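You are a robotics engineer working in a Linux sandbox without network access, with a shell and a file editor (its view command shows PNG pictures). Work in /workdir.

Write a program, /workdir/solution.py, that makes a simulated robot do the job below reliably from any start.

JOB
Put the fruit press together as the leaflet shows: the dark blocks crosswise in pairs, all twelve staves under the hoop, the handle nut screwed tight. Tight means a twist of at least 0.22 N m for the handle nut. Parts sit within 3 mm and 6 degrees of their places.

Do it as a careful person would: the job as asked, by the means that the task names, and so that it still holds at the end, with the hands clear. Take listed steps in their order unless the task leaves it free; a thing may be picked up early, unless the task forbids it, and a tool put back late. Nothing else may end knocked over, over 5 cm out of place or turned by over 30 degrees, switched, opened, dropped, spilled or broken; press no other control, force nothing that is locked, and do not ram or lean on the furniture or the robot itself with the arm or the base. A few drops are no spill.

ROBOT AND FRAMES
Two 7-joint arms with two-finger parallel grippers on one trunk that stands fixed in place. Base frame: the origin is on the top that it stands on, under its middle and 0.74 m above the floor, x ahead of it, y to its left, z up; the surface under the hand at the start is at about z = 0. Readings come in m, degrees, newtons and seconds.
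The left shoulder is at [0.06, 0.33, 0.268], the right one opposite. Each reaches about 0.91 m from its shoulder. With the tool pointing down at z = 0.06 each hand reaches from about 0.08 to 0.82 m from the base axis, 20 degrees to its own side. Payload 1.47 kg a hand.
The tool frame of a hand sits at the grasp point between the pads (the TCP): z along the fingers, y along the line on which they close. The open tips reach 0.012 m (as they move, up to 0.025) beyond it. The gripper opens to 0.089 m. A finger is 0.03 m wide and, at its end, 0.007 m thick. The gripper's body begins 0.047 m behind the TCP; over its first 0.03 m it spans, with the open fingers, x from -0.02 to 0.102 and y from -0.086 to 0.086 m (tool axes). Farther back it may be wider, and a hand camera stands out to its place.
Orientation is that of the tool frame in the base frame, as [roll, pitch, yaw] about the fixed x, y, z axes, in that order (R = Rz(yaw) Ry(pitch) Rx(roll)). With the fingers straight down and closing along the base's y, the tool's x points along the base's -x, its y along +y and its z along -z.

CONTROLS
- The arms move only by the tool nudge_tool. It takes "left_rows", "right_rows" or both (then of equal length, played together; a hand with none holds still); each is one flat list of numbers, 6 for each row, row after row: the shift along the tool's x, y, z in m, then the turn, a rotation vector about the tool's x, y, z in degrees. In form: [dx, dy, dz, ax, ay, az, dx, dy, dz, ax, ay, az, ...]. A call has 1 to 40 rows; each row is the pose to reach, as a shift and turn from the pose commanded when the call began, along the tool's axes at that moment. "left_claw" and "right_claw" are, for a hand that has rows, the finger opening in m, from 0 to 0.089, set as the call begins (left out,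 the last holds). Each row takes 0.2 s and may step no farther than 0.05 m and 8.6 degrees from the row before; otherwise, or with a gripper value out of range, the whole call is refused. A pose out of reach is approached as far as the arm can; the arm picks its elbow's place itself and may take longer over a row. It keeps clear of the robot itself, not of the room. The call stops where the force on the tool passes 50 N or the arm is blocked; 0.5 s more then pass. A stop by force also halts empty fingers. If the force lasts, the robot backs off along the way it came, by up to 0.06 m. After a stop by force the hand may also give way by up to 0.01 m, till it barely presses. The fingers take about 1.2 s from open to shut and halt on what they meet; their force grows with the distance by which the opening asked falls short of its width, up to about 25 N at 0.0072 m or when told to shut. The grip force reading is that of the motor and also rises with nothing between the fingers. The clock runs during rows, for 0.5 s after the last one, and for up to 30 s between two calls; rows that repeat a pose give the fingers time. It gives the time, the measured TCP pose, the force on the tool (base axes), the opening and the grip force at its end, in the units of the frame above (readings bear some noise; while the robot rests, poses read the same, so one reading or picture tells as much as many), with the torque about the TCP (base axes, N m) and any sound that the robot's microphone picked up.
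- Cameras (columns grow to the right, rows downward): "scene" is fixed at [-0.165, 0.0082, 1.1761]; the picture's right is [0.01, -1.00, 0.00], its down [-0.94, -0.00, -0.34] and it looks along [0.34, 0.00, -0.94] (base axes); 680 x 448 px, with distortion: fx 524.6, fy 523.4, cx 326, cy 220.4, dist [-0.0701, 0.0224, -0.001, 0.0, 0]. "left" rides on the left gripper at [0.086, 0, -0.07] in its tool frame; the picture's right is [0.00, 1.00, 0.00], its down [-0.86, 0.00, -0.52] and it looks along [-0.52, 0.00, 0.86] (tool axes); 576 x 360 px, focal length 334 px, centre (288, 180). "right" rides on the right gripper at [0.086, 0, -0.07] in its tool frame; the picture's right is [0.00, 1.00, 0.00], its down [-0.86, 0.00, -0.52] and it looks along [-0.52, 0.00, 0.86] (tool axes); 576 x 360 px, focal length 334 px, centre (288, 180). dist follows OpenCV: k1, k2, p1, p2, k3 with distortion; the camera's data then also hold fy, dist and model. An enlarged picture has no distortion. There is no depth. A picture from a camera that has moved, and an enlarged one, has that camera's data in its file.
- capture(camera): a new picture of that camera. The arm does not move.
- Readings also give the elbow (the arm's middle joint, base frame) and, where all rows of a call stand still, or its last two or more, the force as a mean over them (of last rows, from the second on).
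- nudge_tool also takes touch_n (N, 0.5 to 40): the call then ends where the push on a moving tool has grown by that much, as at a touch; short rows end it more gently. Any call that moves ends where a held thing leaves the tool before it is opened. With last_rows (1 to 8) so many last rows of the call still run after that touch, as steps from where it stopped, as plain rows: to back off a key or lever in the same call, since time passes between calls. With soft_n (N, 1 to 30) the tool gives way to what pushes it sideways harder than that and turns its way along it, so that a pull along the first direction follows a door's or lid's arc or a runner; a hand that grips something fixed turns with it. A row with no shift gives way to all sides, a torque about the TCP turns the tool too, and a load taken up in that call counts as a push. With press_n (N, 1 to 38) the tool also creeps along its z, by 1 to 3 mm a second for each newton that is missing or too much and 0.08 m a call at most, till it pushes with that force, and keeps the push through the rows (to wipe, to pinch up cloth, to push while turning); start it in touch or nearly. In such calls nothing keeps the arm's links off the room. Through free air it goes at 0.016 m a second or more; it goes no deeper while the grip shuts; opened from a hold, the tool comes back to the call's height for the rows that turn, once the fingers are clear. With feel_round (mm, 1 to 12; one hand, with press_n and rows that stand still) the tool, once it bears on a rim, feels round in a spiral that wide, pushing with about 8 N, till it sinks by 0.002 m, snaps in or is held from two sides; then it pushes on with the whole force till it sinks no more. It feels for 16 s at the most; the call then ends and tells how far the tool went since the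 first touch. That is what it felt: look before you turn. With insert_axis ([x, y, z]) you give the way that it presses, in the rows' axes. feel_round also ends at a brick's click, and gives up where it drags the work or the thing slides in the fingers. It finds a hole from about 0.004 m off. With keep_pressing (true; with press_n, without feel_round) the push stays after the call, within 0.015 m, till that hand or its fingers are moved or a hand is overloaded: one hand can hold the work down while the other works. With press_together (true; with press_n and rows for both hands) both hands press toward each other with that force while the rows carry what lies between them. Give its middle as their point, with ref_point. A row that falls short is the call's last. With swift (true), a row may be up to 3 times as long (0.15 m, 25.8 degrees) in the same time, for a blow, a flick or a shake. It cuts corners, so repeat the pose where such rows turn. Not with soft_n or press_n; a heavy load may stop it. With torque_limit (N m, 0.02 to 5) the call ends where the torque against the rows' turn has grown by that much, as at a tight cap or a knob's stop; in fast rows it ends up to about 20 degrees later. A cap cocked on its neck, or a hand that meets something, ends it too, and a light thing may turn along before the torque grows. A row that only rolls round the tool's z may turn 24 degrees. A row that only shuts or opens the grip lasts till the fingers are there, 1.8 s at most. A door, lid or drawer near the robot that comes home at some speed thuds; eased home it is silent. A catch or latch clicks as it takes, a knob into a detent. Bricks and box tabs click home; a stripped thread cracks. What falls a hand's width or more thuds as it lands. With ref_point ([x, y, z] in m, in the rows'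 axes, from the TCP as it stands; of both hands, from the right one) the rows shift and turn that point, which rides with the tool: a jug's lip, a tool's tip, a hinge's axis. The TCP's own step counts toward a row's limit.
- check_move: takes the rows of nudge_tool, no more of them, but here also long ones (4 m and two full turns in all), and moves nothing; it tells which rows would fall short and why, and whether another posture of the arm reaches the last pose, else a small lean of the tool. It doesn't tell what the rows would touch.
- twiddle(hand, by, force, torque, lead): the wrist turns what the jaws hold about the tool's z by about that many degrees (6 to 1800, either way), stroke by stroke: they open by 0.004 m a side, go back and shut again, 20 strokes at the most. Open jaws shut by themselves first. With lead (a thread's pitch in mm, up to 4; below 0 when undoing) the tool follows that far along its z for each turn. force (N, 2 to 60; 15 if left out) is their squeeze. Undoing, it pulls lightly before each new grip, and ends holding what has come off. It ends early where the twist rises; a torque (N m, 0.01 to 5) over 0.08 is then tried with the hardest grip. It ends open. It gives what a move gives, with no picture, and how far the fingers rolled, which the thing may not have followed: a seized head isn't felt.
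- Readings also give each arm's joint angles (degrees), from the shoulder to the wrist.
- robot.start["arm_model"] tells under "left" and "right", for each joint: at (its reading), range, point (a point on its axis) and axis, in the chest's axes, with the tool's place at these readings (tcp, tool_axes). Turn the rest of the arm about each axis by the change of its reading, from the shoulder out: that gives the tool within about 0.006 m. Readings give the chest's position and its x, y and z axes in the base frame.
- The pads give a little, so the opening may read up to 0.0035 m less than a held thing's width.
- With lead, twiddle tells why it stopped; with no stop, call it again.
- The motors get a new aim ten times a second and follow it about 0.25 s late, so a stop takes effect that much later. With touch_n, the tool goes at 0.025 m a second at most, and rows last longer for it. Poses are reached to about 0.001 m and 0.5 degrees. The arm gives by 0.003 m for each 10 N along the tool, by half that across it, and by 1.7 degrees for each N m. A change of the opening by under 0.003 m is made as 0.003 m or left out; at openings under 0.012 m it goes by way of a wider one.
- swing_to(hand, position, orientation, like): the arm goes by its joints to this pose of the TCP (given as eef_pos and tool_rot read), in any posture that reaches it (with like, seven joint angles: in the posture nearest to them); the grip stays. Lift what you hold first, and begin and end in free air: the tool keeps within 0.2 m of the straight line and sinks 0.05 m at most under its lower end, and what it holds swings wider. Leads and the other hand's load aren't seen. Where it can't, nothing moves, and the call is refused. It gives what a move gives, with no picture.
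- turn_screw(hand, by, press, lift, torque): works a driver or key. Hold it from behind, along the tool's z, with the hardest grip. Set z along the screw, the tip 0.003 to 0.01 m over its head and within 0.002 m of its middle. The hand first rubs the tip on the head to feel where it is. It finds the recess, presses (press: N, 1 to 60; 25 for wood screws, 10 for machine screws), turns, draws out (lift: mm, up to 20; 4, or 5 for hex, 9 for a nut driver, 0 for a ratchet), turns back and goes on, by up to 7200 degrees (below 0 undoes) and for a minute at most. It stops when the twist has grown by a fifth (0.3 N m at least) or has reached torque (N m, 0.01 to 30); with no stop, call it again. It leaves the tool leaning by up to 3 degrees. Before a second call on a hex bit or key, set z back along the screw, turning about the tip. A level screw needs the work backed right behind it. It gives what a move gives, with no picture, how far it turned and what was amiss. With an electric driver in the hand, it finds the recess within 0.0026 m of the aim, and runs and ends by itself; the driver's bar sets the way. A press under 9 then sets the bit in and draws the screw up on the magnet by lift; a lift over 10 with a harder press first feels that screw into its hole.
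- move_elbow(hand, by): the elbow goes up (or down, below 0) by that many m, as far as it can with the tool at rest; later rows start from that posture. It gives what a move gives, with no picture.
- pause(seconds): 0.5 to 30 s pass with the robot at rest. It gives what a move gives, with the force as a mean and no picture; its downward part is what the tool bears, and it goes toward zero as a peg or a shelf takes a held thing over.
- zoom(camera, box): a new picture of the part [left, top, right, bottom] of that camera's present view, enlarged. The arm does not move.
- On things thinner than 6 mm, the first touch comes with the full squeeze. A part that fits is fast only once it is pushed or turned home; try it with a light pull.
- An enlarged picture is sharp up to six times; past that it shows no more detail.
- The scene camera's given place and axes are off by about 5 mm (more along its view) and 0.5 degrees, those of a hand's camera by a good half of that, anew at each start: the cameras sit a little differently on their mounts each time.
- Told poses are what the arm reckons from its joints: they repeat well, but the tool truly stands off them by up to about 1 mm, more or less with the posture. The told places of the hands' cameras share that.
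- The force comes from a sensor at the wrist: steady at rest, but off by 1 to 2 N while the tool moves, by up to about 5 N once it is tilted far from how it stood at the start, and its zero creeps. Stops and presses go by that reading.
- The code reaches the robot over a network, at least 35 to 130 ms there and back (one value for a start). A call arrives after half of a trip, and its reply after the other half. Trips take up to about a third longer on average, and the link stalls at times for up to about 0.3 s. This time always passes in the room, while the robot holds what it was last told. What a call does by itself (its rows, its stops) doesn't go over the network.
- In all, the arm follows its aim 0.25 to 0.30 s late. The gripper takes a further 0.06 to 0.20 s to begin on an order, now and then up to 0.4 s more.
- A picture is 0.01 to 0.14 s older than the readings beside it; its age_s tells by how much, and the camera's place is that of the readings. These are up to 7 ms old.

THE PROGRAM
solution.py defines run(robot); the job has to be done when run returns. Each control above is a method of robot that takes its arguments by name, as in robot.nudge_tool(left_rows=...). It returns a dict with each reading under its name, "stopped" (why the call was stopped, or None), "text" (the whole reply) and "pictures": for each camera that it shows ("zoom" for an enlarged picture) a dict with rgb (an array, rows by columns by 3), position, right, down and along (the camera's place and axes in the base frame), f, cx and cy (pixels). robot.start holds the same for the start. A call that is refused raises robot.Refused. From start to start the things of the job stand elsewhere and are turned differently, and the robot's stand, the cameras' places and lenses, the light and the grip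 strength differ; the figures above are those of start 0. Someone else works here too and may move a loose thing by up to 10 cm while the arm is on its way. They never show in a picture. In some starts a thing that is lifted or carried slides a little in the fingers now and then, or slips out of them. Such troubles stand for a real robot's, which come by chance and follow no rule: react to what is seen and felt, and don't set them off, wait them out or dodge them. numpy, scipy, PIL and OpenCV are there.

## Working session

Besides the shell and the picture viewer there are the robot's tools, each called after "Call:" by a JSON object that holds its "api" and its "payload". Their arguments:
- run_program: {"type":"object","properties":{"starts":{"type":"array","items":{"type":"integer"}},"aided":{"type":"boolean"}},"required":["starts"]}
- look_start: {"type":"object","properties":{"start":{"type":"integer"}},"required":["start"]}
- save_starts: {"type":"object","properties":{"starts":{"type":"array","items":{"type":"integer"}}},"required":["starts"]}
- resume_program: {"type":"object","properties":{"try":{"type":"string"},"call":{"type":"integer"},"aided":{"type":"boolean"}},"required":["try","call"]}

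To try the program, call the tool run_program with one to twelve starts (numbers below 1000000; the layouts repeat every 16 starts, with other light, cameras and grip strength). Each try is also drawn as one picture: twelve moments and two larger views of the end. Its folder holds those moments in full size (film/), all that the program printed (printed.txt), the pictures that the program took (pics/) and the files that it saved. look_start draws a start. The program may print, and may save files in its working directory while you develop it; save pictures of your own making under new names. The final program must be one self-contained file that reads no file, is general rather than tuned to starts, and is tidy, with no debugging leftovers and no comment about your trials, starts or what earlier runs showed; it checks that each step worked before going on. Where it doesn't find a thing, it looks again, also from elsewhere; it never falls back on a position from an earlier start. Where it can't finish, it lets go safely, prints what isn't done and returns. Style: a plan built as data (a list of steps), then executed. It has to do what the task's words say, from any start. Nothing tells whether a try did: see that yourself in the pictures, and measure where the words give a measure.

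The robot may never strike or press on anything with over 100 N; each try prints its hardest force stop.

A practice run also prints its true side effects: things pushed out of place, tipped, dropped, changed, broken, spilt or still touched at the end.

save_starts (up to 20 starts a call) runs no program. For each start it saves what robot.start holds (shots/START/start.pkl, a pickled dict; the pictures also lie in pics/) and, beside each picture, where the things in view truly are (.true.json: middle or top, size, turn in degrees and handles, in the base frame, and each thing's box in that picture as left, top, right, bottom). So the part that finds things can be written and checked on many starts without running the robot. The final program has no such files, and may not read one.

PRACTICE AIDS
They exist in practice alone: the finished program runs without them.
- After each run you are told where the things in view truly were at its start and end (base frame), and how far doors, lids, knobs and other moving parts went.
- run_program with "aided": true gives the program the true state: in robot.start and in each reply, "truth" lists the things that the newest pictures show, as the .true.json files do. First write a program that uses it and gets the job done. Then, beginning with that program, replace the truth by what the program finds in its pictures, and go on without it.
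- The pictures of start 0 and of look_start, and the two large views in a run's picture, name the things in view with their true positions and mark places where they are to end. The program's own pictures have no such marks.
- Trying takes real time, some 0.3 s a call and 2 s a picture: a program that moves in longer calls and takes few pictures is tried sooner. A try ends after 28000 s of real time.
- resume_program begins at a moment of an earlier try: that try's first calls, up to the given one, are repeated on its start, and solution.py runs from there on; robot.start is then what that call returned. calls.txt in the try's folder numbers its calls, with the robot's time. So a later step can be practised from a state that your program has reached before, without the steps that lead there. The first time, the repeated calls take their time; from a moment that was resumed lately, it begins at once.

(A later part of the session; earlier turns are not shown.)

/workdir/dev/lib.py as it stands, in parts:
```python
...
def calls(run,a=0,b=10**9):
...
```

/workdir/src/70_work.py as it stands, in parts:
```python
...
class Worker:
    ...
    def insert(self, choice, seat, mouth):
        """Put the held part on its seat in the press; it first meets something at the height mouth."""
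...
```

```bash
cd /workdir; sed -n '/STEP 19/,$p' runs/022_start44/notes.txt | cut -c1-220 | head -70; python3 - <<'E'
import sys;sys.path.insert(0,'/workdir/dev')
from lib import *
calls('runs/022_start44',505,556)
E
```

```text
[444] STEP 19 put the hoop over the staves 725
[444] == hoop left 0.36 0
[449] examine hoop (1.3 -1.4 -0.7 | -0.1 -0.3 0.1) [0.8  1.   0.82]
[452] examine hoop (0.4 -0.5 -0.2 | -0.5 -0.4 0.0) [0.81 1.   0.53]
[459] in hand (-0.3 0.1 -0.4 | -0.9 -0.2 0.0) [0.93 1.   0.48] T?
[459] pan (0.0 -0.2 -0.0 | 0.0 -0.1 0.1) [0.81 0.99 0.18]
[467] lower (-0.9 -0.7 0.2 | -0.2 -0.1 -0.1) [-0.8 -0.3 -3.1]
[470] pan (0.2 -0.0 -0.0 | -0.0 -0.1 0.2) [0.77 0.97 0.17]
[470] placed (-1.6 -0.9 1.0 | -0.2 -0.3 0.0) [0.86 1.   0.73] T?
[472] pan (-0.2 0.1 -0.2 | -0.1 -0.0 -0.1) [0.64 0.86 0.31]
[472] placed (-2.2 -0.0 0.0 | 0.1 0.1 -0.0) [0.77 1.   0.87] T?
[472] STEP 20 set the handle nut on the spindle 762
[472] == shift nut left 2.74 6
[475] examine nut (0.1 -0.9 1.0 | 0.2 0.1 -1.0) [0.7  0.87 1.  ]
[478] examine nut (-0.3 2.1 0.6 | 1.6 0.2 2.0) [0.8  0.73 1.  ]
[484] in hand (-0.1 -0.7 0.5 | -0.6 -0.1 -1.4) [0.81 0.89 0.95] T?
[487] lower (-0.0 0.1 -0.3 | -0.3 -0.2 -0.1) [-0.5 -0.1 -3.7]
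[490] == shift nut left 1.88 2
[494] examine nut (0.3 -3.1 -0.4 | -2.1 -0.1 -0.9) [0.64 0.93 1.  ]
[497] examine nut (-0.3 -0.8 1.2 | -0.1 0.3 -0.8) [0.62 0.96 1.  ]
[502] in hand (0.3 -0.3 -2.8 | -0.9 4.9 -0.1) [0.55 0.7  0.93] T?
[507] lower (1.4 -0.6 -2.0 | -0.1 0.1 0.2) [-0.2 -0.4 -3.7]
[511] == nut left 0.41 0
[513] examine nut (-0.2 -0.9 -0.1 | -0.0 0.0 -0.6) [0.45 0.86 1.  ]
[513] TROUBLE the nut is not where it was
[525] seek nut (191.0 -110.1 -0.0 | -0.0 -0.0 -0.6) [('(190.5 -110.2 -0.0 | -0.0 -0.0 -0.2)', array([0.76, 0.88, 1.  ]), 'T?')]
[525] == nut left 0.94 0
[529] examine nut (0.6 -0.5 -0.2 | -0.2 -0.0 -0.3) [0.79 0.94 1.  ]
[532] examine nut (0.4 -0.0 -0.4 | -0.1 -0.1 0.3) [0.87 1.   0.81]
[540] in hand (-0.3 -0.2 -3.1 | 0.1 -0.1 0.0) [0.42 0.79 0.59] T?
[540] pan (0.1 0.5 0.0 | -0.0 -0.0 -0.1) [0.23 0.18 0.05]
[549] TROUBLE could not find the pan again
[566] TROUBLE could not find the nut again
[582] TROUBLE could not find the nut again
[598] TROUBLE could not find the nut again
[614] TROUBLE could not find the nut again
[630] TROUBLE could not find the nut again
[646] TROUBLE could not find the nut again
[662] TROUBLE could not find the nut again
[678] TROUBLE could not find the nut again
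505 nudge l  [0.2163, -0.1055, 0.0426] [-178.3, -45.3, 179.1] F [-0.3, -0.4, -3.6] w 0.03 834.3 
506 nudge l  [0.217, -0.1063, 0.0428] [-178.3, -45.3, 179.1] F [-0.3, -0.1, -3.4] w 0.03 835.3 
507 nudge l {'touch_n': 5} [0.2152, -0.1052, 0.0287] [-178.3, -45.2, 179.7] F [-0.2, -0.4, -3.7] w 0.03 837.1 stopped in row 6 (left hand): the force on the tool changed by as much as was asked; the commanded pose now lies on the row's line, as far along as the tool got
508 nudge l {'left_claw': 0.044} [0.2153, -0.1054, 0.0286] [-178.3, -45.2, 179.7] F [0.2, -0.7, -1.5] w 0.0435 838.5 
509 nudge l  [0.2316, -0.1052, 0.0309] [-178.3, -45.2, 179.7] F [0.0, -0.6, -1.2] w 0.0435 841.0 
510 nudge l  [0.2601, -0.1042, 0.0586] [-178.3, -45.2, 179.7] F [-0.2, -0.5, -0.9] w 0.0435 842.8 
511 nudge l  [0.2599, -0.1048, 0.1945] [-178.3, -45.2, 179.6] F [-0.1, -0.3, -1.0] w 0.0435 844.8 
512 swing l  [0.1968, -0.1066, 0.1268] [179.9, 0.2, -90.1] F [-0.4, -0.7, -0.7] w 0.0435 848.7 
513 zoom l
514 nudge l  [0.1963, -0.1058, 0.1907] [179.9, -0.1, -90.2] F [-0.5, -0.8, -1.0] w 0.0435 850.2 
515 swing l  [0.1967, -0.0686, 0.2154] [179.8, -31.2, -89.9] F [-0.3, -0.8, -0.5] w 0.0435 852.4 
516 capture l
517 swing l  [0.2231, -0.0805, 0.3462] [-179.9, -31.0, -135.1] F [-0.1, -0.8, -1.1] w 0.0435 855.1 
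518 capture l
519 swing l  [0.2342, -0.1442, 0.3439] [180.0, -16.0, -44.9] F [-0.3, -1.0, -0.5] w 0.0435 858.9 
520 capture l
521 swing l  [0.197, -0.0689, 0.2957] [-179.9, -30.9, -89.9] F [-0.4, -0.9, -0.5] w 0.0435 862.0 
522 capture l
523 swing l  [0.1683, -0.0781, 0.2956] [180.0, -16.0, 135.0] F [-0.4, -0.1, -1.1] w 0.0435 866.0 
524 capture l
525 zoom l
526 swing l  [0.1681, -0.0774, 0.4156] [180.0, -15.9, 135.1] F [-0.6, -0.5, -1.2] w 0.0435 870.0 
527 swing l  [0.1905, -0.1098, 0.2461] [180.0, 0.1, -90.0] F [-0.3, -0.7, -0.8] w 0.0435 873.4 
528 swing l  [0.1904, -0.11, 0.126] [179.9, 0.1, -90.1] F [-0.3, -0.5, -1.0] w 0.0435 874.6 
529 zoom l
530 nudge l  [0.1909, -0.1108, 0.0822] [-180.0, -0.1, -90.6] F [-0.2, -0.3, -0.9] w 0.0435 875.9 
531 nudge l {'touch_n': 8} [0.191, -0.1105, 0.036] [-179.7, -0.4, -90.1] F [-0.1, -0.3, -0.9] w 0.0435 878.6 
532 capture l
533 nudge l {'left_claw': 0.0} [0.1911, -0.1106, 0.0361] [-179.6, -0.4, -90.1] F [-0.1, -0.1, -0.6] w 0.0312 880.4 
534 nudge l  [0.1915, -0.1109, 0.0621] [-179.9, -0.1, -90.6] F [1.3, -2.1, 1.2] w 0.0288 882.7 
535 nudge l  [0.1916, -0.1102, 0.1555] [180.0, 0.1, -90.6] F [-0.6, -0.6, -3.5] w 0.0288 885.1 
536 swing l  [0.1916, -0.11, 0.2158] [180.0, 0.1, -90.6] F [-0.2, -0.6, -3.5] w 0.0288 886.2 
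537 swing l  [0.3099, 0.0802, 0.2478] [-179.9, 0.0, -179.5] F [-0.2, -0.8, -3.4] w 0.0288 889.3 
538 swing l  [0.309, 0.0798, 0.1906] [179.9, -0.1, -179.5] F [-7.0, 2.7, 4.3] w 0.0291 890.2 
539 nudge l  [0.3452, 0.0861, 0.1981] [-177.7, 0.7, 179.7] F [-8.4, -24.7, 10.6] w 0.0288 891.4 
540 capture l
541 swing l  [0.336, 0.1058, 0.2108] [-178.4, -29.1, -138.3] F [-0.2, -0.5, -0.7] w 0.0 894.7 stopped (left hand): the held thing left the tool; the commanded pose is now the measured one
542 swing l  [0.3369, 0.1063, 0.346] [-179.7, -31.1, -135.1] F [-0.1, -0.5, -0.6] w 0.0 896.2 
543 capture l
544 swing l  [0.2839, 0.106, 0.3453] [-179.9, -31.2, -45.1] F [-0.5, -0.7, -0.5] w 0.0 901.2 
545 capture l
546 swing l  [0.2838, 0.1063, 0.2956] [-179.9, -31.2, -45.1] F [-0.4, -1.1, -0.3] w 0.0 904.1 
547 capture l
548 swing l  [0.2832, 0.0532, 0.2954] [-180.0, -30.9, 44.9] F [-0.7, -0.2, -1.4] w 0.0 909.5 
549 capture l
550 nudge l {'left_claw': 0.042} [0.283, 0.0531, 0.2953] [-179.9, -30.9, 44.8] F [-0.6, -0.6, -1.1] w 0.0417 912.7 
551 swing l  [0.2832, 0.0531, 0.3562] [179.9, -30.8, 44.8] F [-0.5, -0.7, -0.8] w 0.0417 913.9 
552 swing l  [0.3296, 0.175, 0.2655] [-179.9, -1.2, 89.9] F [-0.4, -0.6, -0.6] w 0.0417 915.3 
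553 swing l  [0.33, 0.1747, 0.2056] [-179.8, -1.1, 89.9] F [-0.3, -0.6, -1.0] w 0.0417 916.3 
554 capture l
555 swing l  [0.3298, 0.1748, 0.2658] [-179.9, -1.1, 90.0] F [-0.4, -0.4, -1.1] w 0.0417 918.4 
556 swing l  [0.356, 0.1261, 0.4057] [180.0, -31.1, -135.0] F [-0.5, -0.6, -0.5] w 0.0417 923.7 
```

View /workdir/runs/022_start44/film.png

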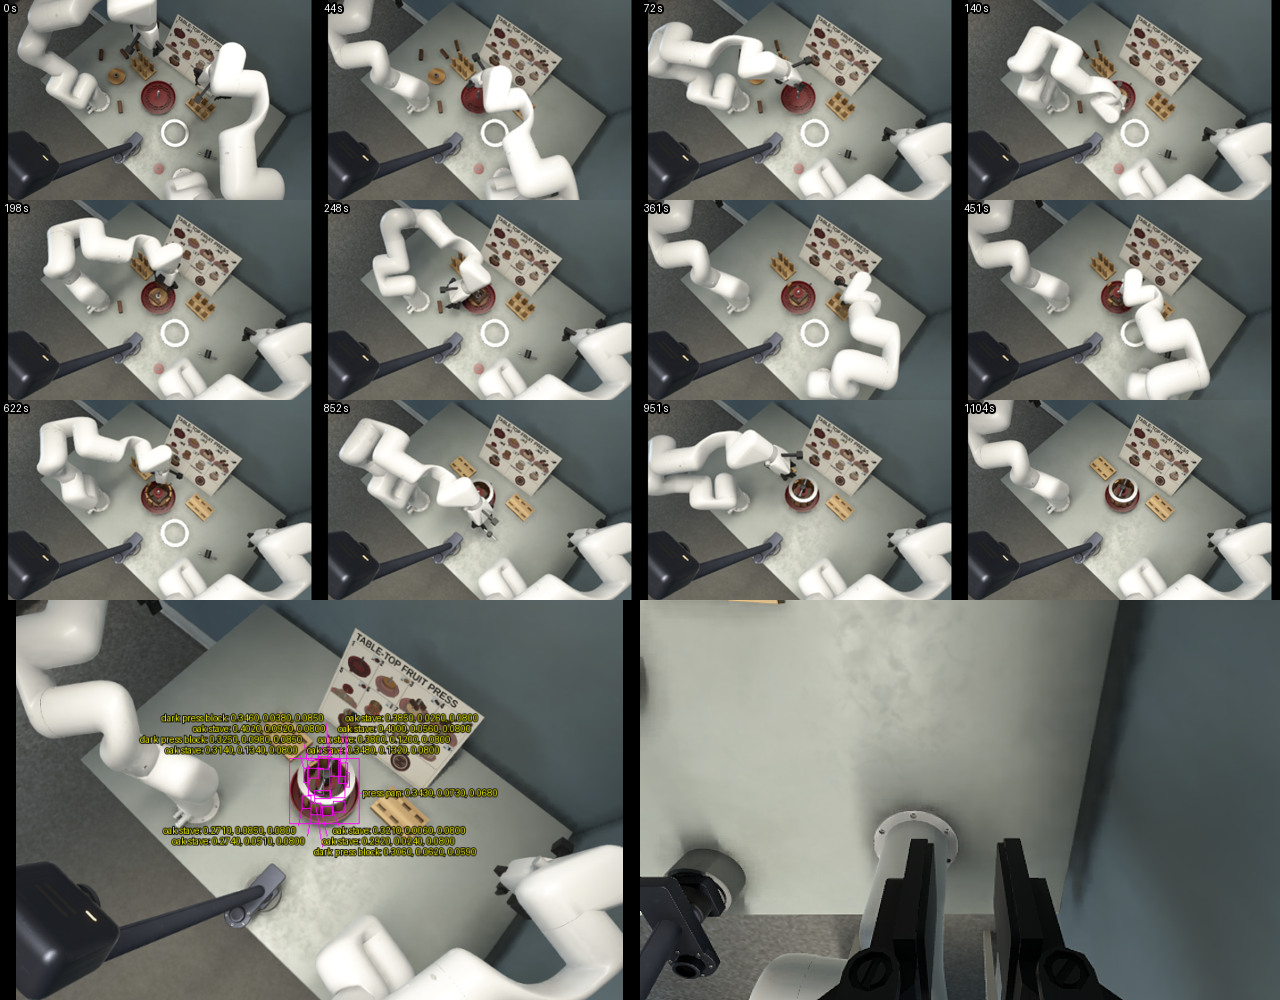

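```bash
cd /workdir; wc -l src/* dev/*; cat src/10_geometry* src/20_parts*
```

```text
   252 src/10_geometry.py
    61 src/20_parts.py
   128 src/30_arm.py
   216 src/40_rig.py
   275 src/50_view.py
   299 src/60_room.py
   433 src/70_work.py
    44 src/80_plan.py
    54 dev/base0.py
    16 dev/fake.py
    53 dev/fit0.py
    25 dev/fit1.py
     6 dev/fit2.py
    20 dev/fit3.py
    46 dev/fit4.py
     2 dev/full.sh
    21 dev/k0.py
    31 dev/k1.py
    17 dev/k2.py
    59 dev/kin0.py
   124 dev/lib.py
     3 dev/mk.sh
    17 dev/mk_rooms.py
    10 dev/mont.py
    16 dev/note.py
    13 dev/p_a.py
     4 dev/p_r.py
     2 dev/p_stock.py
    24 dev/p_survey.py
    11 dev/p_x.py
    10 dev/pics.py
    28 dev/rec.py
     8 dev/resume.sh
    22 dev/state.py
     9 dev/t.py
    10 dev/t_arm.py
    23 dev/t_col.py
    17 dev/t_held.py
    13 dev/t_held2.py
    18 dev/t_held3.py
    20 dev/t_held4.py
    27 dev/t_hunt.py
    21 dev/t_nut.py
    41 dev/t_plan.py
    16 dev/t_reach.py
    13 dev/t_reach2.py
    17 dev/t_round.py
    11 dev/t_wall.py
    25 dev/t_why.py
    25 dev/util.py
    29 dev/x1.py
  2685 total
"""Put the fruit press together with two arms and their hand cameras.

Lengths are in metres, angles in degrees, poses are 4 x 4 matrices in the base frame.
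The job is the list that build_plan() returns; run() carries it out step by step.
"""
from collections import Counter, namedtuple
from functools import cached_property
from itertools import product

import cv2
import numpy as np
from scipy.spatial.transform import Rotation

HANDS = ("left", "right")


class Trouble(Exception):
    """A move or a check did not turn out as it should."""


# ---------------------------------------------------------------- poses

def shift(x=0.0, y=0.0, z=0.0):
    pose = np.eye(4)
    pose[:3, 3] = x, y, z
    return pose


def turn(x=0.0, y=0.0, z=0.0):
    """The pose turned by a rotation vector."""
    pose = np.eye(4)
    pose[:3, :3] = cv2.Rodrigues(np.radians([x, y, z]))[0]
    return pose


def inverse(pose):
    return np.linalg.inv(pose)


def carry(pose, points):
    return points @ pose[:3, :3].T + pose[:3, 3]


def twist_of(pose):
    """Shift and rotation vector of a pose, as six numbers."""
    return np.r_[pose[:3, 3], Rotation.from_matrix(pose[:3, :3]).as_rotvec(degrees=True)]


def pose_of(twist):
    return shift(*twist[:3]) @ turn(*twist[3:])


def apart(one, other):
    """Distance and angle between two poses."""
    twist = twist_of(inverse(one) @ other)
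    return np.linalg.norm(twist[:3]), np.linalg.norm(twist[3:])


def heading_of(pose):
    return np.degrees(np.arctan2(pose[1, 0], pose[0, 0]))


def tilt_of(pose):
    return np.degrees(np.arccos(np.clip(pose[2, 2], -1, 1)))


def levelled(pose, height=0.0):
    return shift(*pose[:2, 3], height) @ turn(z=heading_of(pose))


def raised(pose, height):
    return shift(z=height) @ pose


def unit(vectors):
    return vectors / np.maximum(np.linalg.norm(vectors, axis=-1, keepdims=True), 1e-12)


def spaced(start, end, step):
    return np.linspace(start, end, int(np.linalg.norm(np.subtract(end, start)) / step) + 2)


def pointing_down(heading=0.0, lean=0.0, bank=0.0):
    """Tool orientation: the camera looks towards heading, the wrist leans that way, then aside."""
    return turn(z=heading) @ turn(y=lean) @ turn(x=bank) @ turn(y=180)


# ---------------------------------------------------------------- solids

class Solid:
    """A box, or a tube along its z, that knows distances, lines of sight and its own edges."""

    def __init__(self, pose, half, colour, bore=None, drawn=True, rounding=0.0):
        self.pose, self.back, self.half = pose, inverse(pose), np.array(half, float)
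        self.colour, self.bore, self.drawn, self.rounding = colour, bore, drawn, rounding

    def distance(self, points):
        local = carry(self.back, points)
        over = np.abs(local) - self.half
        if self.bore is not None:
            radius = np.hypot(local[..., 0], local[..., 1])
            over[..., 0] = np.maximum(radius - self.half[0], self.bore - radius if self.bore else -1)
            over[..., 1] = -1
        return np.linalg.norm(np.maximum(over, 0), axis=-1) + np.minimum(over.max(-1), 0)

    def hides(self, eye, points, grow):
        """Which of the points the solid, made larger by grow, hides from the eye."""
        start = carry(self.back, eye)
        way = carry(self.back, points) - start
        way[np.abs(way) < 1e-9] = 1e-9
        half = self.half + grow - 0.5 * self.rounding
        one, other = (-half - start) / way, (half - start) / way
        enter = np.maximum(np.minimum(one, other).max(1), 0)
        leave = np.minimum(np.maximum(one, other).min(1), 1)
        if self.bore is None:
            return enter < leave

        def within(radius):
            square = (way[:, :2] ** 2).sum(1)
            middle = -(way[:, :2] @ start[:2]) / square
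            span = np.sqrt(np.maximum(middle ** 2 - (start[:2] @ start[:2] - radius ** 2) / square, 0))
            return middle - span, middle + span

        first, last = within(half[0])
        enter, leave = np.maximum(enter, first), np.minimum(leave, last)
        first, last = within(max(self.bore - grow, 0) if self.bore else 0)
        return (enter < leave) & ((enter < first) | (leave > last))

    def edges(self, eye, step):
        """Points along the edges and the outline as seen from the eye, with their directions."""
        eye, inner, axes, pieces = carry(self.back, eye), self.half - self.rounding, np.eye(3), []

        def line(middle, axis, *normals):
            count = max(1, int(2 * inner[axis] / step))
            points = middle + np.outer(((np.arange(count) + 0.5) / count * 2 - 1) * inner[axis], axes[axis])
            pieces.append(np.broadcast_arrays(points, axes[axis], *normals))

        if self.bore is None:
            for axis, one, other in product(range(3), (-1, 1), (-1, 1)):
                normals = one * axes[axis - 1], other * axes[axis - 2]
                line(sum(normals) * inner, axis, *normals)
        else:
            for radius, side in ((inner[0], 1), (self.bore + self.rounding, -1))[:1 + bool(self.bore)]:
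                angle = np.linspace(0, 2 * np.pi, max(12, int(2 * np.pi * radius / step)), endpoint=False)
                out = np.c_[np.cos(angle), np.sin(angle), 0 * angle]
                for up in (-axes[2], axes[2]):
                    pieces.append(np.broadcast_arrays(radius * out + up * inner, np.cross(axes[2], out), side * out, up))
            distance = np.hypot(*eye[:2])
            for side in (-1, 1) if distance > 2 * self.half[0] else ():
                angle = np.arctan2(eye[1], eye[0]) + side * np.arccos(self.half[0] / distance)
                out = np.array([np.cos(angle), np.sin(angle), 0])
                line(inner[0] * out, 2, out + unit(eye), out - unit(eye))
        points, directions, one, other = map(np.vstack, zip(*pieces))
        faces_seen = np.sum([((eye - points) * normal).sum(1) > 0 for normal in (one, other)], axis=0)
        across = np.cross(directions, eye - points)
        across *= np.sign((across * (one + other)).sum(1, keepdims=True))
        points += self.rounding * unit(np.where(faces_seen[:, None] == 2, one + other, across))
        return carry(self.pose, points[faces_seen > 0]), directions[faces_seen > 0] @ self.pose[:3, :3].T

    def skin(self, step):
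        """Points spread over the surface."""
        grid = np.stack(np.meshgrid(*[spaced(-half, half, step) for half in self.half]), -1).reshape(-1, 3)
        if self.bore is None:
            return carry(self.pose, grid[np.isclose(np.abs(grid), self.half).any(1)])
        rings = []
        for z in spaced(-self.half[2], self.half[2], step):
            for radius in spaced(self.bore, self.half[0], step):
                if np.isclose(abs(z), self.half[2]) or np.isclose(radius, self.half[0]):
                    angle = np.linspace(0, 2 * np.pi, int(2 * np.pi * radius / step) + 1, endpoint=False)
                    rings.append(np.c_[radius * np.cos(angle), radius * np.sin(angle), 0 * angle + z])
        return carry(self.pose, np.vstack(rings))

    def core(self):
        """Points well inside, which show the solid's colour."""
        bore = self.bore and self.bore + 0.004
        return Solid(self.pose, np.maximum(self.half - 0.004, 0), None, bore).skin(0.012)

    def moved(self, pose):
        return Solid(pose @ self.pose, self.half, self.colour, self.bore, self.drawn, self.rounding)


def box(x, y, z, colour=None, pose=np.eye(4), drawn=True, rounding=0.0):
    """A box over the ranges x, y and z of a frame."""
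    low, high = np.transpose([x, y, z])
    return Solid(pose @ shift(*(low + high) / 2), np.abs(high - low) / 2, colour, None, drawn, rounding)


def tube(bore, radius, z, colour=None, pose=np.eye(4), drawn=True, rounding=0.0):
    return Solid(pose @ shift(z=np.mean(z)), (radius, radius, (z[1] - z[0]) / 2), colour, bore, drawn, rounding)


def about(size, middle=0.0):
    return middle - size / 2, middle + size / 2


class Shape:
    """A kind of thing. Its frame lies at the middle of its underside; period is its symmetry about z."""

    def __init__(self, name, period, solids):
        self.name, self.period, self.solids = name, period, solids
        self.reversible = len(solids) == 1
        self.skin = np.vstack([solid.skin(0.012) for solid in solids])
        self.middle = (self.skin.min(0) + self.skin.max(0)) / 2
        self.radius = np.linalg.norm(self.skin - self.middle, axis=1).max()
        self.cores = {colour: np.vstack([solid.core() for solid in solids if solid.colour == colour])
                      for colour in dict.fromkeys(solid.colour for solid in solids if solid.colour)}


class Thing:
    def __init__(self, shape, pose):
        self.shape, self.pose = shape, pose

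    @property
    def middle(self):
        return carry(self.pose, self.shape.middle)

    def gaps(self, centres, radii):
        """How far balls stay from the thing; a rough figure for those that are far from it."""
        gaps = np.linalg.norm(centres - self.middle, axis=-1) - radii - self.shape.radius
        near = gaps < 0.06
        if near.any():
            local = carry(inverse(self.pose), centres[near])
            distance = np.min([solid.distance(local) for solid in self.shape.solids], axis=0)
            gaps[near] = distance - np.broadcast_to(radii, gaps.shape)[near]
        return gaps

    def hides(self, eye, points, grow):
        ways = points - eye
        nearest = np.clip(ways @ (self.middle - eye) / (ways ** 2).sum(1), 0, 1)
        hidden = np.linalg.norm(eye + ways * nearest[:, None] - self.middle, axis=1) < self.shape.radius + 0.005
        if hidden.any():
            back = inverse(self.pose)
            local_eye, local = carry(back, eye), carry(back, points[hidden])
            hidden[hidden] = np.any([solid.hides(local_eye, local, grow) for solid in self.shape.solids], axis=0)
        return hidden


def alike(shape, pose, step=30):
    """The poses in which a shape looks the same as in this one."""
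    ways_up = [pose, pose @ shift(z=2 * shape.middle[2]) @ turn(y=180)][:1 + shape.reversible]
    return [way @ turn(z=angle) for way in ways_up for angle in range(0, 360, shape.period or step)]


def joined(things):
    """Things that move together as one, in the frame of the first."""
    if len(things) == 1:
        return things[0]
    first = things[0]
    solids = [solid.moved(inverse(first.pose) @ thing.pose) for thing in things for solid in thing.shape.solids]
    return Thing(Shape(first.shape.name, 360, solids), first.pose)


# ---------------------------------------------------------------- the parts of the press

FLOOR = 0.030
SPINDLE_TOP = 0.135
SLOT_RADIUS = 0.067
DISC_THICKNESS = 0.016
BLOCK_HEIGHT = 0.026
BLOCK_OFFSET = 0.029
COLLAR_HEIGHT = 0.020
RIB_TOP = 0.0435
HOOP_DEPTH = 0.015
THREAD_START = 0.129
THREAD_PITCH = 0.002
STAVE_LENGTH = 0.100
BEVEL = 0.0015
HUB_RADIUS = 0.015
HUB_HEIGHT = 0.044
BAR_HEIGHT = 0.034
ALONG_X = turn(y=90)
ALONG_BAR = shift(z=BAR_HEIGHT) @ turn(x=90)

SPOUT = Shape("spout", 360, [tube(0, 0.007, (0.098, 0.120), pose=shift(z=0.022) @ ALONG_X)])
PAN = Shape("pan", 30, [
    tube(0.099, 0.103, (0.044, 0.045)),
    tube(0.093, 0.093, (FLOOR, FLOOR)),
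    tube(0, 0.098, (0.018, FLOOR - 0.0005), "red", drawn=False),
    tube(0.097, 0.101, (FLOOR, 0.044), drawn=False),
    tube(0, 0.007, (FLOOR, SPINDLE_TOP - 0.002)),
    tube(0, 0.0052, (SPINDLE_TOP - 0.0005, SPINDLE_TOP)),
    *[box(ribs, about(0.022), (FLOOR, RIB_TOP), pose=turn(z=angle))
      for angle in range(0, 360, 30) for ribs in ((0.0573, 0.0617), (0.0723, 0.0764))]])
DISC = Shape("disc", 0, [
    tube(0.0079, 0.055, (0, DISC_THICKNESS), "oak"),
    tube(0.0079, 0.014, (DISC_THICKNESS, 0.030))])
BLOCK = Shape("block", 180, [box(about(0.022), about(0.074), (0, BLOCK_HEIGHT), "dark", rounding=0.0017)])
COLLAR = Shape("collar", 0, [tube(0.008, 0.029, (0, 0.010), "red"), tube(0.008, 0.015, (0.010, COLLAR_HEIGHT), "red")])
STAVE = Shape("stave", 180, [box(about(0.010), about(0.028), (BEVEL, STAVE_LENGTH - BEVEL), "oak")])
HOOP = Shape("hoop", 0, [
    tube(0.061, 0.079, (0.0175, 0.018), "steel"),
    tube(0.076, 0.079, (0, 0.0175), drawn=False),
    tube(0.079, 0.079, (0, 0))])
NUT = Shape("nut", 180, [
    tube(0, HUB_RADIUS, (0, 0.022), "black"),
    tube(0, HUB_RADIUS, (0.0185, HUB_HEIGHT), "black", rounding=0.0025),
    tube(0, 0.005, about(0.084), "steel", ALONG_BAR),
    *[tube(0, 0.0065, about(0.0115, end), "steel", ALONG_BAR, rounding=0.001) for end in (-0.04725, 0.04725)]])
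RACK = Shape("rack", 180, [box(about(0.096), about(0.152), (0, 0.018), "oak")])
RACK_PLACES = [shift(x, y, 0.006) for x in (-0.028, 0.028) for y in (-0.05, 0, 0.05)]
FULL_RACK = Shape("rack", 180, RACK.solids + [STAVE.solids[0].moved(place) for place in RACK_PLACES])
LEAFLET = Shape("leaflet", 360, [
    box((0, 0.001), about(0.43), (0, 0.30), pose=turn(y=30)),
    *[box((0.005 + 0.577 * z, 0.16), about(0.425), (0, z), drawn=False) for z in (0.05, 0.1, 0.15, 0.2, 0.25)]])
UNSEEN = Shape("unseen", 360, [box((0.44, 0.75), about(1.2), (0, 0.14)), box((0.5, 0.75), about(1.2), (0, 0.22)),
                               box((0.56, 0.75), about(1.2), (0, 0.29))])
CAMERA_POLE = Shape("pole", 360, [
    tube(0, 0.05, (0, 0.08)),
    box((-0.12, 0.07), about(0.06), (0.07, 0.115)),
    tube(0, 0.025, (0, 0.52), pose=shift(-0.03, 0, 0.1) @ turn(y=-12.4)),
    box((-0.22, -0.02), about(0.18), (0.54, 0.72))])
```

```bash
cd /workdir; cat src/30_arm* src/40_rig*
```

```text
# ---------------------------------------------------------------- arms and grippers

WIDE_OPEN = 0.089
CAMERA_TILT = 31.05
CAMERA_MOUNT = shift(0.086, 0, -0.07) @ turn(y=-CAMERA_TILT) @ turn(z=90)
# Capsules of the right arm when it stands straight, from the shoulder: link, one end, other end, radius.
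LINKS = [
    (0, (0, 0, -0.268), (0, 0, 0), 0.055),
    (1, (0, 0, 0), (0, 0.08, 0), 0.05),
    (2, (0, 0.085, 0), (0, 0.085, 0.11), 0.045),
    (2, (0, 0.08, 0.11), (0, 0, 0.11), 0.052),
    (2, (0, 0, 0.11), (0, 0, 0.2), 0.05),
    (3, (0, 0, 0.2), (0.0525, 0.015, 0.293), 0.052),
    (3, (0.0525, 0.015, 0.293), (0.0525, -0.075, 0.293), 0.047),
    (4, (0.0525, -0.08, 0.293), (-0.025, -0.08, 0.375), 0.045),
    (4, (-0.025, -0.075, 0.375), (-0.025, 0, 0.375), 0.047),
    (4, (-0.025, 0, 0.375), (-0.025, 0, 0.5), 0.045),
    (5, (-0.025, 0, 0.5), (-0.025, -0.065, 0.59), 0.035),
    (5, (-0.025, -0.06, 0.6355), (-0.025, 0.01, 0.6355), 0.043),
    (6, (-0.025, 0, 0.6355), (-0.101, 0, 0.62), 0.046),
    (6, (-0.101, 0, 0.61), (-0.101, 0, 0.72), 0.044)]


def tip_reach(opening):
    """How far the finger tips stand beyond the TCP."""
    return np.sqrt(0.055 ** 2 - (opening / 2 - 0.008) ** 2) - 0.030


def finger_shape(opening):
    tip, half = tip_reach(opening), opening / 2
    return Shape("fingers", 360, [solid for side in (-1, 1) for solid in (
        box(about(0.032), (side * half, side * (half + 0.007)), (tip - 0.042, tip)),
        box(about(0.022), (side * half, side * (half + 0.014)), (tip - 0.05, tip - 0.0125)))])


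def gripper_balls(opening):
    """Balls (x, y, z, radius) in the tool frame that fill the gripper and its camera."""
    tip, half = tip_reach(opening), opening / 2
    corner = [np.interp(opening, (0.009, 0.022, 0.05, 0.089), values)
              for values in ((0.046, 0.052, 0.064, 0.076), (-0.049, -0.050, -0.057, -0.071))]
    side = [(x, half + 0.0035, tip - 0.003 - back, 0.0035)
            for x in np.linspace(-0.013, 0.013, 5) for back in (0, 0.009, 0.018, 0.03)]
    side += [(x, half + 0.007, tip - back, 0.0065) for x in (-0.004, 0.004) for back in (0.018, 0.028, 0.038)]
    side += [(0, y, z, 0.011) for y, z in np.linspace((half + 0.008, tip - 0.047), corner, 4)]
    side += [(x, y, -0.053, 0.007) for x in (-0.016, 0.016) for y in (0.005, 0.018, 0.031, 0.044)]
    side += [(0, 0.029, -0.072, 0.025), (0, 0.022, -0.103, 0.032), (0, 0.012, -0.14, 0.04)]
    middle = [(0.084, 0, -0.086, 0.019), (0.099, 0, -0.078, 0.018), (0.045, 0, -0.117, 0.016),
              (0.064, 0, -0.103, 0.016), (-0.042, 0, -0.10, 0.026)]
    return np.vstack([side, np.array(side) * (1, -1, 1, 1), middle])


class Arm:
    """Kinematics of one arm. Every method takes and gives many postures at once."""

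    def __init__(self, model, chest, hand):
        self.at, self.range = np.array(model["at"]), np.array(model["range"])
        self.axes, self.points = unit(np.array(model["axis"])), np.array(model["point"]) + chest
        self.shoulder = self.points[0]
        self.mirror = -1 if hand == "left" else 1
        self.tool = shift(*(np.array(model["tcp"]) + chest))
        self.tool[:3, :3] = Rotation.from_matrix(np.transpose(model["tool_axes"])).as_matrix()
        straight = self.links(np.zeros((1, 7)))[0]
        balls = [(link, carry(inverse(straight[link]), centre * (1, self.mirror, 1) + self.shoulder), radius)
                 for link, one, other, radius in LINKS for centre in spaced(one, other, 0.04)]
        self.ball_links, self.ball_centres, self.radii = map(np.array, zip(*balls))

    def links(self, postures):
        poses = np.tile(np.eye(4), (len(postures), 8, 1, 1))
        for joint, (axis, point) in enumerate(zip(self.axes, self.points)):
            angle = np.radians(postures[:, joint] - self.at[joint])[:, None, None]
            cross = np.cross(np.eye(3), axis)
            step = poses[:, joint + 1]
            step[:, :3, :3] += np.sin(angle) * cross + (1 - np.cos(angle)) * (cross @ cross)
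            step[:, :3, 3] = point - step[:, :3, :3] @ point
            poses[:, joint + 1] = poses[:, joint] @ step
        return poses

    def tool_poses(self, postures):
        return self.links(postures)[:, 7] @ self.tool

    def balls(self, postures):
        poses = self.links(postures)[:, self.ball_links]
        return np.einsum("nkij,kj->nki", poses[..., :3, :3], self.ball_centres) + poses[..., :3, 3]

    def joints(self, links):
        """Points on the joints' axes, and these axes."""
        turned = links[:, :7, :3, :3]
        return (np.einsum("nkij,kj->nki", turned, self.points) + links[:, :7, :3, 3],
                np.einsum("nkij,kj->nki", turned, self.axes))

    def solve(self, pose, postures, rounds=8, locked=()):
        """The postures moved till the tool is at the pose, and which of them got there."""
        postures = np.array(postures, float)
        for _ in range(rounds):
            links = self.links(postures)
            tool = links[:, 7] @ self.tool
            points, axes = self.joints(links)
            jacobian = np.concatenate([np.cross(axes, tool[:, None, :3, 3] - points), 0.3 * axes], 2)
            jacobian[:, list(locked)] = 0
            twist = Rotation.from_matrix(pose[:3, :3] @ tool[:, :3, :3].transpose(0, 2, 1)).as_rotvec()
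            error = np.concatenate([pose[:3, 3] - tool[:, :3, 3], 0.3 * twist], 1)
            normal = jacobian.transpose(0, 2, 1) @ jacobian + 1e-4 * np.eye(6)
            step = (jacobian @ np.linalg.solve(normal, error[..., None]))[..., 0]
            postures += np.degrees(step / np.maximum(1, 2 * np.abs(step).max(1, keepdims=True)))
        return postures, np.linalg.norm(error, axis=1) < 5e-4

    def postures(self, pose):
        """Postures that reach the pose, spread over the elbow's circle."""
        x, y, _ = pose[:3, 3] - self.shoulder
        bearing = self.mirror * np.degrees(np.arctan2(y, x))
        seeds = [(bearing - roll, pitch, roll, 110, 0, 80, 0) for roll in range(-135, 136, 15) for pitch in (-30, 20)]
        postures, reached = self.solve(pose, seeds, 25, locked=[2])
        postures = (postures + 180) % 360 - 180
        return postures[reached & (self.leeway(postures) > 0)]

    def leeway(self, postures):
        """How far the joints stay from their limits, and the elbow from being straight."""
        limits = np.minimum(postures - self.range[:, 0], self.range[:, 1] - postures).min(1)
        return np.minimum(limits, postures[:, 3] - 25)

    def swivel(self, postures):
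        """How far the elbow is turned away from its highest place."""
        points, _ = self.joints(self.links(postures))
        line = unit(points[:, 5] - self.shoulder)
        elbow, up = unit(np.cross(line, points[:, 3] - self.shoulder)), unit(np.cross(line, (0, 0, 1)))
        return np.degrees(np.arccos(np.clip((elbow * up).sum(1), -1, 1)))


# ---------------------------------------------------------------- moving

Route = namedtuple("Route", "cost hand poses posture")
Load = namedtuple("Load", "thing in_hand width")


class Rig:
    """The robot, with what is known of the room around it."""

    def __init__(self, robot):
        self.robot, self.state = robot, robot.start
        chest = np.array(self.state["chest position"])
        self.arms = {hand: Arm(self.state["arm_model"][hand], chest, hand) for hand in HANDS}
        self.things = [Thing(CAMERA_POLE, np.eye(4))]
        self.load = dict.fromkeys(HANDS)
        self.camera_error = {hand: np.eye(4) for hand in HANDS}
        self.table_colour = {}
        right = self.arms["right"]
        self.side_wall = min(-0.46, (right.balls(self.posture("right")[None])[..., 1] - right.radii).min() - 0.01)
        self.far_wall = 0.72
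        self.ground = 0.0

    def command(self, control, **arguments):
        try:
            reply = getattr(self.robot, control)(**arguments)
        except self.robot.Refused as refusal:
            raise Trouble(f"{control} was refused: {refusal}") from refusal
        if "left_eef_pos" in reply:
            self.state = reply
        for hand, load in self.load.items():
            if load:
                load.thing.pose = self.pose(hand) @ load.in_hand
                if self.opening(hand) < load.width - 0.004 or "left the tool" in (reply.get("stopped") or ""):
                    self.load[hand] = None
                    raise Trouble(f"the {load.thing.shape.name} slipped out of the fingers")
        return reply

    def in_sight(self, *but):
        """The known things, standing or held, that can hide others."""
        held = [load.thing for load in self.load.values() if load]
        return [thing for thing in self.things + held if thing.shape is not UNSEEN and thing not in but]

    def pose(self, hand):
        pose = shift(*self.state[hand + "_eef_pos"])
        pose[:3, :3] = Rotation.from_euler("xyz", self.state[hand + "_tool_rot"], degrees=True).as_matrix()
        return pose

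    def posture(self, hand):
        return np.array(self.state[hand + "_joint angles"])

    def opening(self, hand):
        return float(np.clip(self.state[hand + "_opening"], 0, WIDE_OPEN))

    def force(self, hand):
        return np.array(self.state[hand + "_contact_force"])

    def other(self, hand):
        return HANDS[1 - HANDS.index(hand)]

    def body(self, hand, posture=None):
        """Centres and radii of the balls that fill an arm and its gripper, as they stand or in a posture."""
        arm, gripper = self.arms[hand], gripper_balls(self.opening(hand))
        postures = np.array([self.posture(hand) if posture is None else posture])
        centres = np.vstack([arm.balls(postures)[0], carry(arm.tool_poses(postures)[0], gripper[:, :3])])
        return centres, np.r_[arm.radii, gripper[:, 3]]

    def room_gaps(self, centres, radii, spare=()):
        """How far balls stay from the table, the walls and the known things."""
        gaps = np.min([centres[..., 2] - self.ground, centres[..., 1] - self.side_wall,
                       self.far_wall - centres[..., 0]], axis=0) - radii
        for thing in self.things:
            if thing not in spare:
                gaps = np.minimum(gaps, thing.gaps(centres, radii))
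        return gaps

    def hand_gap(self, pose, opening, spare=()):
        balls = gripper_balls(opening)
        return self.room_gaps(carry(pose, balls[:, :3]), balls[:, 3], spare).min()

    def clearance(self, hand, postures, with_hand=True, other_posture=None):
        """For each posture, the least gap between this arm and anything else."""
        def gaps_to(balls, sizes, others, other_sizes):
            return (np.linalg.norm(balls[:, :, None] - others[..., None, :, :], axis=-1)
                    - sizes[:, None] - other_sizes).min((1, 2))

        arm, load = self.arms[hand], self.load[hand]
        links, moving = arm.balls(postures), arm.ball_links >= 2
        tools = arm.tool_poses(postures)
        balls = gripper_balls(self.opening(hand))
        if not with_hand:
            balls = balls[balls[:, 3] > 0.015]
        elif load:
            balls = np.vstack([balls, np.pad(carry(load.in_hand, load.thing.shape.skin), ((0, 0), (0, 1)))])
        end = np.einsum("nij,kj->nki", tools[:, :3, :3], balls[:, :3]) + tools[:, None, :3, 3]
        centres, radii = np.hstack([links[:, moving], end]), np.r_[arm.radii[moving], balls[:, 3]]
        count = len(radii) if with_hand else moving.sum()
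        gaps = self.room_gaps(centres[:, :count], radii[:count], [load.thing] if load else []).min(1)
        wrist, trunk = arm.ball_links >= 5, arm.ball_links <= 2
        gaps = np.minimum(gaps, gaps_to(np.hstack([links[:, wrist], end]), np.r_[arm.radii[wrist], balls[:, 3]],
                                        links[:, trunk], arm.radii[trunk]))
        others, sizes = self.body(self.other(hand), other_posture)
        return np.minimum(gaps, gaps_to(centres, radii, others[sizes > 0.01], sizes[sizes > 0.01]) - 0.015)

    def route(self, hand, poses, other_posture=None):
        """The best posture at the first pose from which the arm can go on through the others."""
        arm = self.arms[hand]
        postures = arm.postures(poses[-1])
        costs = np.zeros(len(postures))
        for pose in reversed(poses):
            if len(postures):
                postures, reached = arm.solve(pose, postures)
                leeway, gap = arm.leeway(postures), self.clearance(hand, postures, False, other_posture)
                costs = np.maximum(costs, 0.01 * arm.swivel(postures) + 0.06 * np.maximum(20 - leeway, 0)
                                   + 40 * np.maximum(0.05 - gap, 0) + 0.03 * np.maximum(25 - postures[:, 5], 0)
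                                   + 0.01 * np.maximum(np.abs(postures[:, 2]) - 60, 0))
                good = reached & (leeway > 4) & (gap > 0.012)
                postures, costs = postures[good], costs[good]
        if not len(postures):
            return None
        change = np.abs(postures - self.posture(hand))
        costs += 0.003 * change[:, :6].max(1) + 0.001 * change[:, 6]
        return Route(costs.min(), hand, poses, postures[costs.argmin()])

    def way_to(self, hand, goal):
        """Postures between which the arm can swing freely from where it is to the goal."""
        arm, start = self.arms[hand], self.posture(hand)
        ends = np.minimum(self.clearance(hand, np.array([start, goal])) - 0.004, 0.025)

        def free(stops):
            path = np.vstack([spaced(one, other, 5) for one, other in zip(stops, stops[1:])])
            from_ends = np.linalg.norm(path[:, None] - [start, goal], axis=2)
            needed = np.minimum((ends + 0.0008 * from_ends).min(1), 0.025)
            return all((self.clearance(hand, path[part::3]) > needed[part::3]).all() for part in range(min(3, len(path))))

        if free([start, goal]):
            return [goal]
        both = np.array([start, goal])
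        for height in (0.06, 0.12, 0.2):
            lifted = [arm.solve(raised(pose, height), [posture])[0][0] for pose, posture in zip(arm.tool_poses(both), both)]
            if arm.leeway(np.array(lifted)).min() > 3 and free([start, *lifted, goal]):
                return [*lifted, goal]
        chance = np.random.default_rng(0)
        middles = start + (goal - start) * chance.uniform(0.2, 0.8, (400, 1)) + chance.normal(0, 30, (400, 7))
        middles = middles[arm.leeway(middles) > 5]
        middles = middles[(arm.tool_poses(middles)[:, 2, 2] < -0.3) & (self.clearance(hand, middles) > 0.04)]
        for middle in sorted(middles, key=lambda stop: np.linalg.norm(stop - both, axis=1).sum())[:60]:
            if free([start, middle, goal]):
                return [middle, goal]
        raise Trouble(f"no free way for the {hand} arm")

    def swing(self, hand, goal, pose=None):
        """Go by the joints, in pieces so short that the tool stays near a straight line."""
        arm, start = self.arms[hand], self.posture(hand)
        tools = arm.tool_poses(np.linspace(start, goal, 11))
        track = tools[:, :3, 3]
        bulge = np.linalg.norm(track - np.linspace(track[0], track[-1], 11), axis=1).max()
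        if bulge > 0.15 or track[:, 2].min() < track[[0, -1], 2].min() - 0.03:
            self.swing(hand, (start + goal) / 2)
            return self.swing(hand, goal, pose)
        pose = tools[-1] if pose is None else pose
        angles = Rotation.from_matrix(pose[:3, :3]).as_euler("xyz", degrees=True)
        reply = self.command("swing_to", hand=hand, position=pose[:3, 3].tolist(),
                             orientation=angles.tolist(), like=goal.tolist())
        if reply["stopped"]:
            raise Trouble(f"the {hand} arm was stopped: {reply['stopped']}")

    def travel(self, route):
        """Go to the first pose of a route."""
        if route is None:
            raise Trouble("out of reach")
        *stops, goal = self.way_to(route.hand, route.posture)
        for stop in stops:
            self.swing(route.hand, stop)
        self.swing(route.hand, goal, route.poses[0])

    def slide(self, hand, pose, step=0.025, **options):
        """Move the tool straight to the pose, and tell why it stopped, if it did."""
        twist = twist_of(inverse(self.pose(hand)) @ pose)
        distance, angle = apart(self.pose(hand), pose)
        count = min(39, int(max(distance / step, angle / 6)) + 1)
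        rows = [twist * min(1, row / count) for row in range(1, count + 2)]
        return self.command("nudge_tool", **{hand + "_rows": np.ravel(rows).tolist()}, **options)["stopped"]

    def glide(self, hand, pose, **options):
        """Slide where nothing should be in the way."""
        stopped = self.slide(hand, pose, **options)
        if stopped:
            raise Trouble(f"the {hand} hand met something: {stopped}")

    def settle(self, hand, pose):
        """Glide to the pose and take out what error is left."""
        for _ in range(3):
            self.glide(hand, pose)
            distance, angle = apart(self.pose(hand), pose)
            if distance < 0.0005 and angle < 0.3:
                break

    def claw(self, hand, opening):
        """Set the fingers and give the opening that they reach."""
        self.command("nudge_tool", **{hand + "_rows": [0.0] * 12, hand + "_claw": float(opening)})
        return self.opening(hand)

    def picture(self, hand, middle=None, radius=None):
        """A view from a hand's camera, enlarged about a ball if one is given."""
        plain = self.robot.start["pictures"][hand]
        height, width = plain["rgb"].shape[:2]
        if middle is not None:
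            x, y, depth = carry(inverse(self.pose(hand) @ CAMERA_MOUNT @ self.camera_error[hand]), middle)
            half = max(plain["f"] * radius / max(depth, 0.01) * np.hypot(1, y / depth), height / 8) / height * np.array([width, height])
            if half[1] < 0.45 * height:
                centre = np.clip(plain["f"] * np.array([x, y]) / depth + (plain["cx"], plain["cy"]), half, (width, height) - half)
                reply = self.command("zoom", camera=hand, box=np.r_[centre - half, centre + half].round().tolist())
                return View(self, hand, reply["pictures"]["zoom"])
        return View(self, hand, self.command("capture", camera=hand)["pictures"][hand])
```

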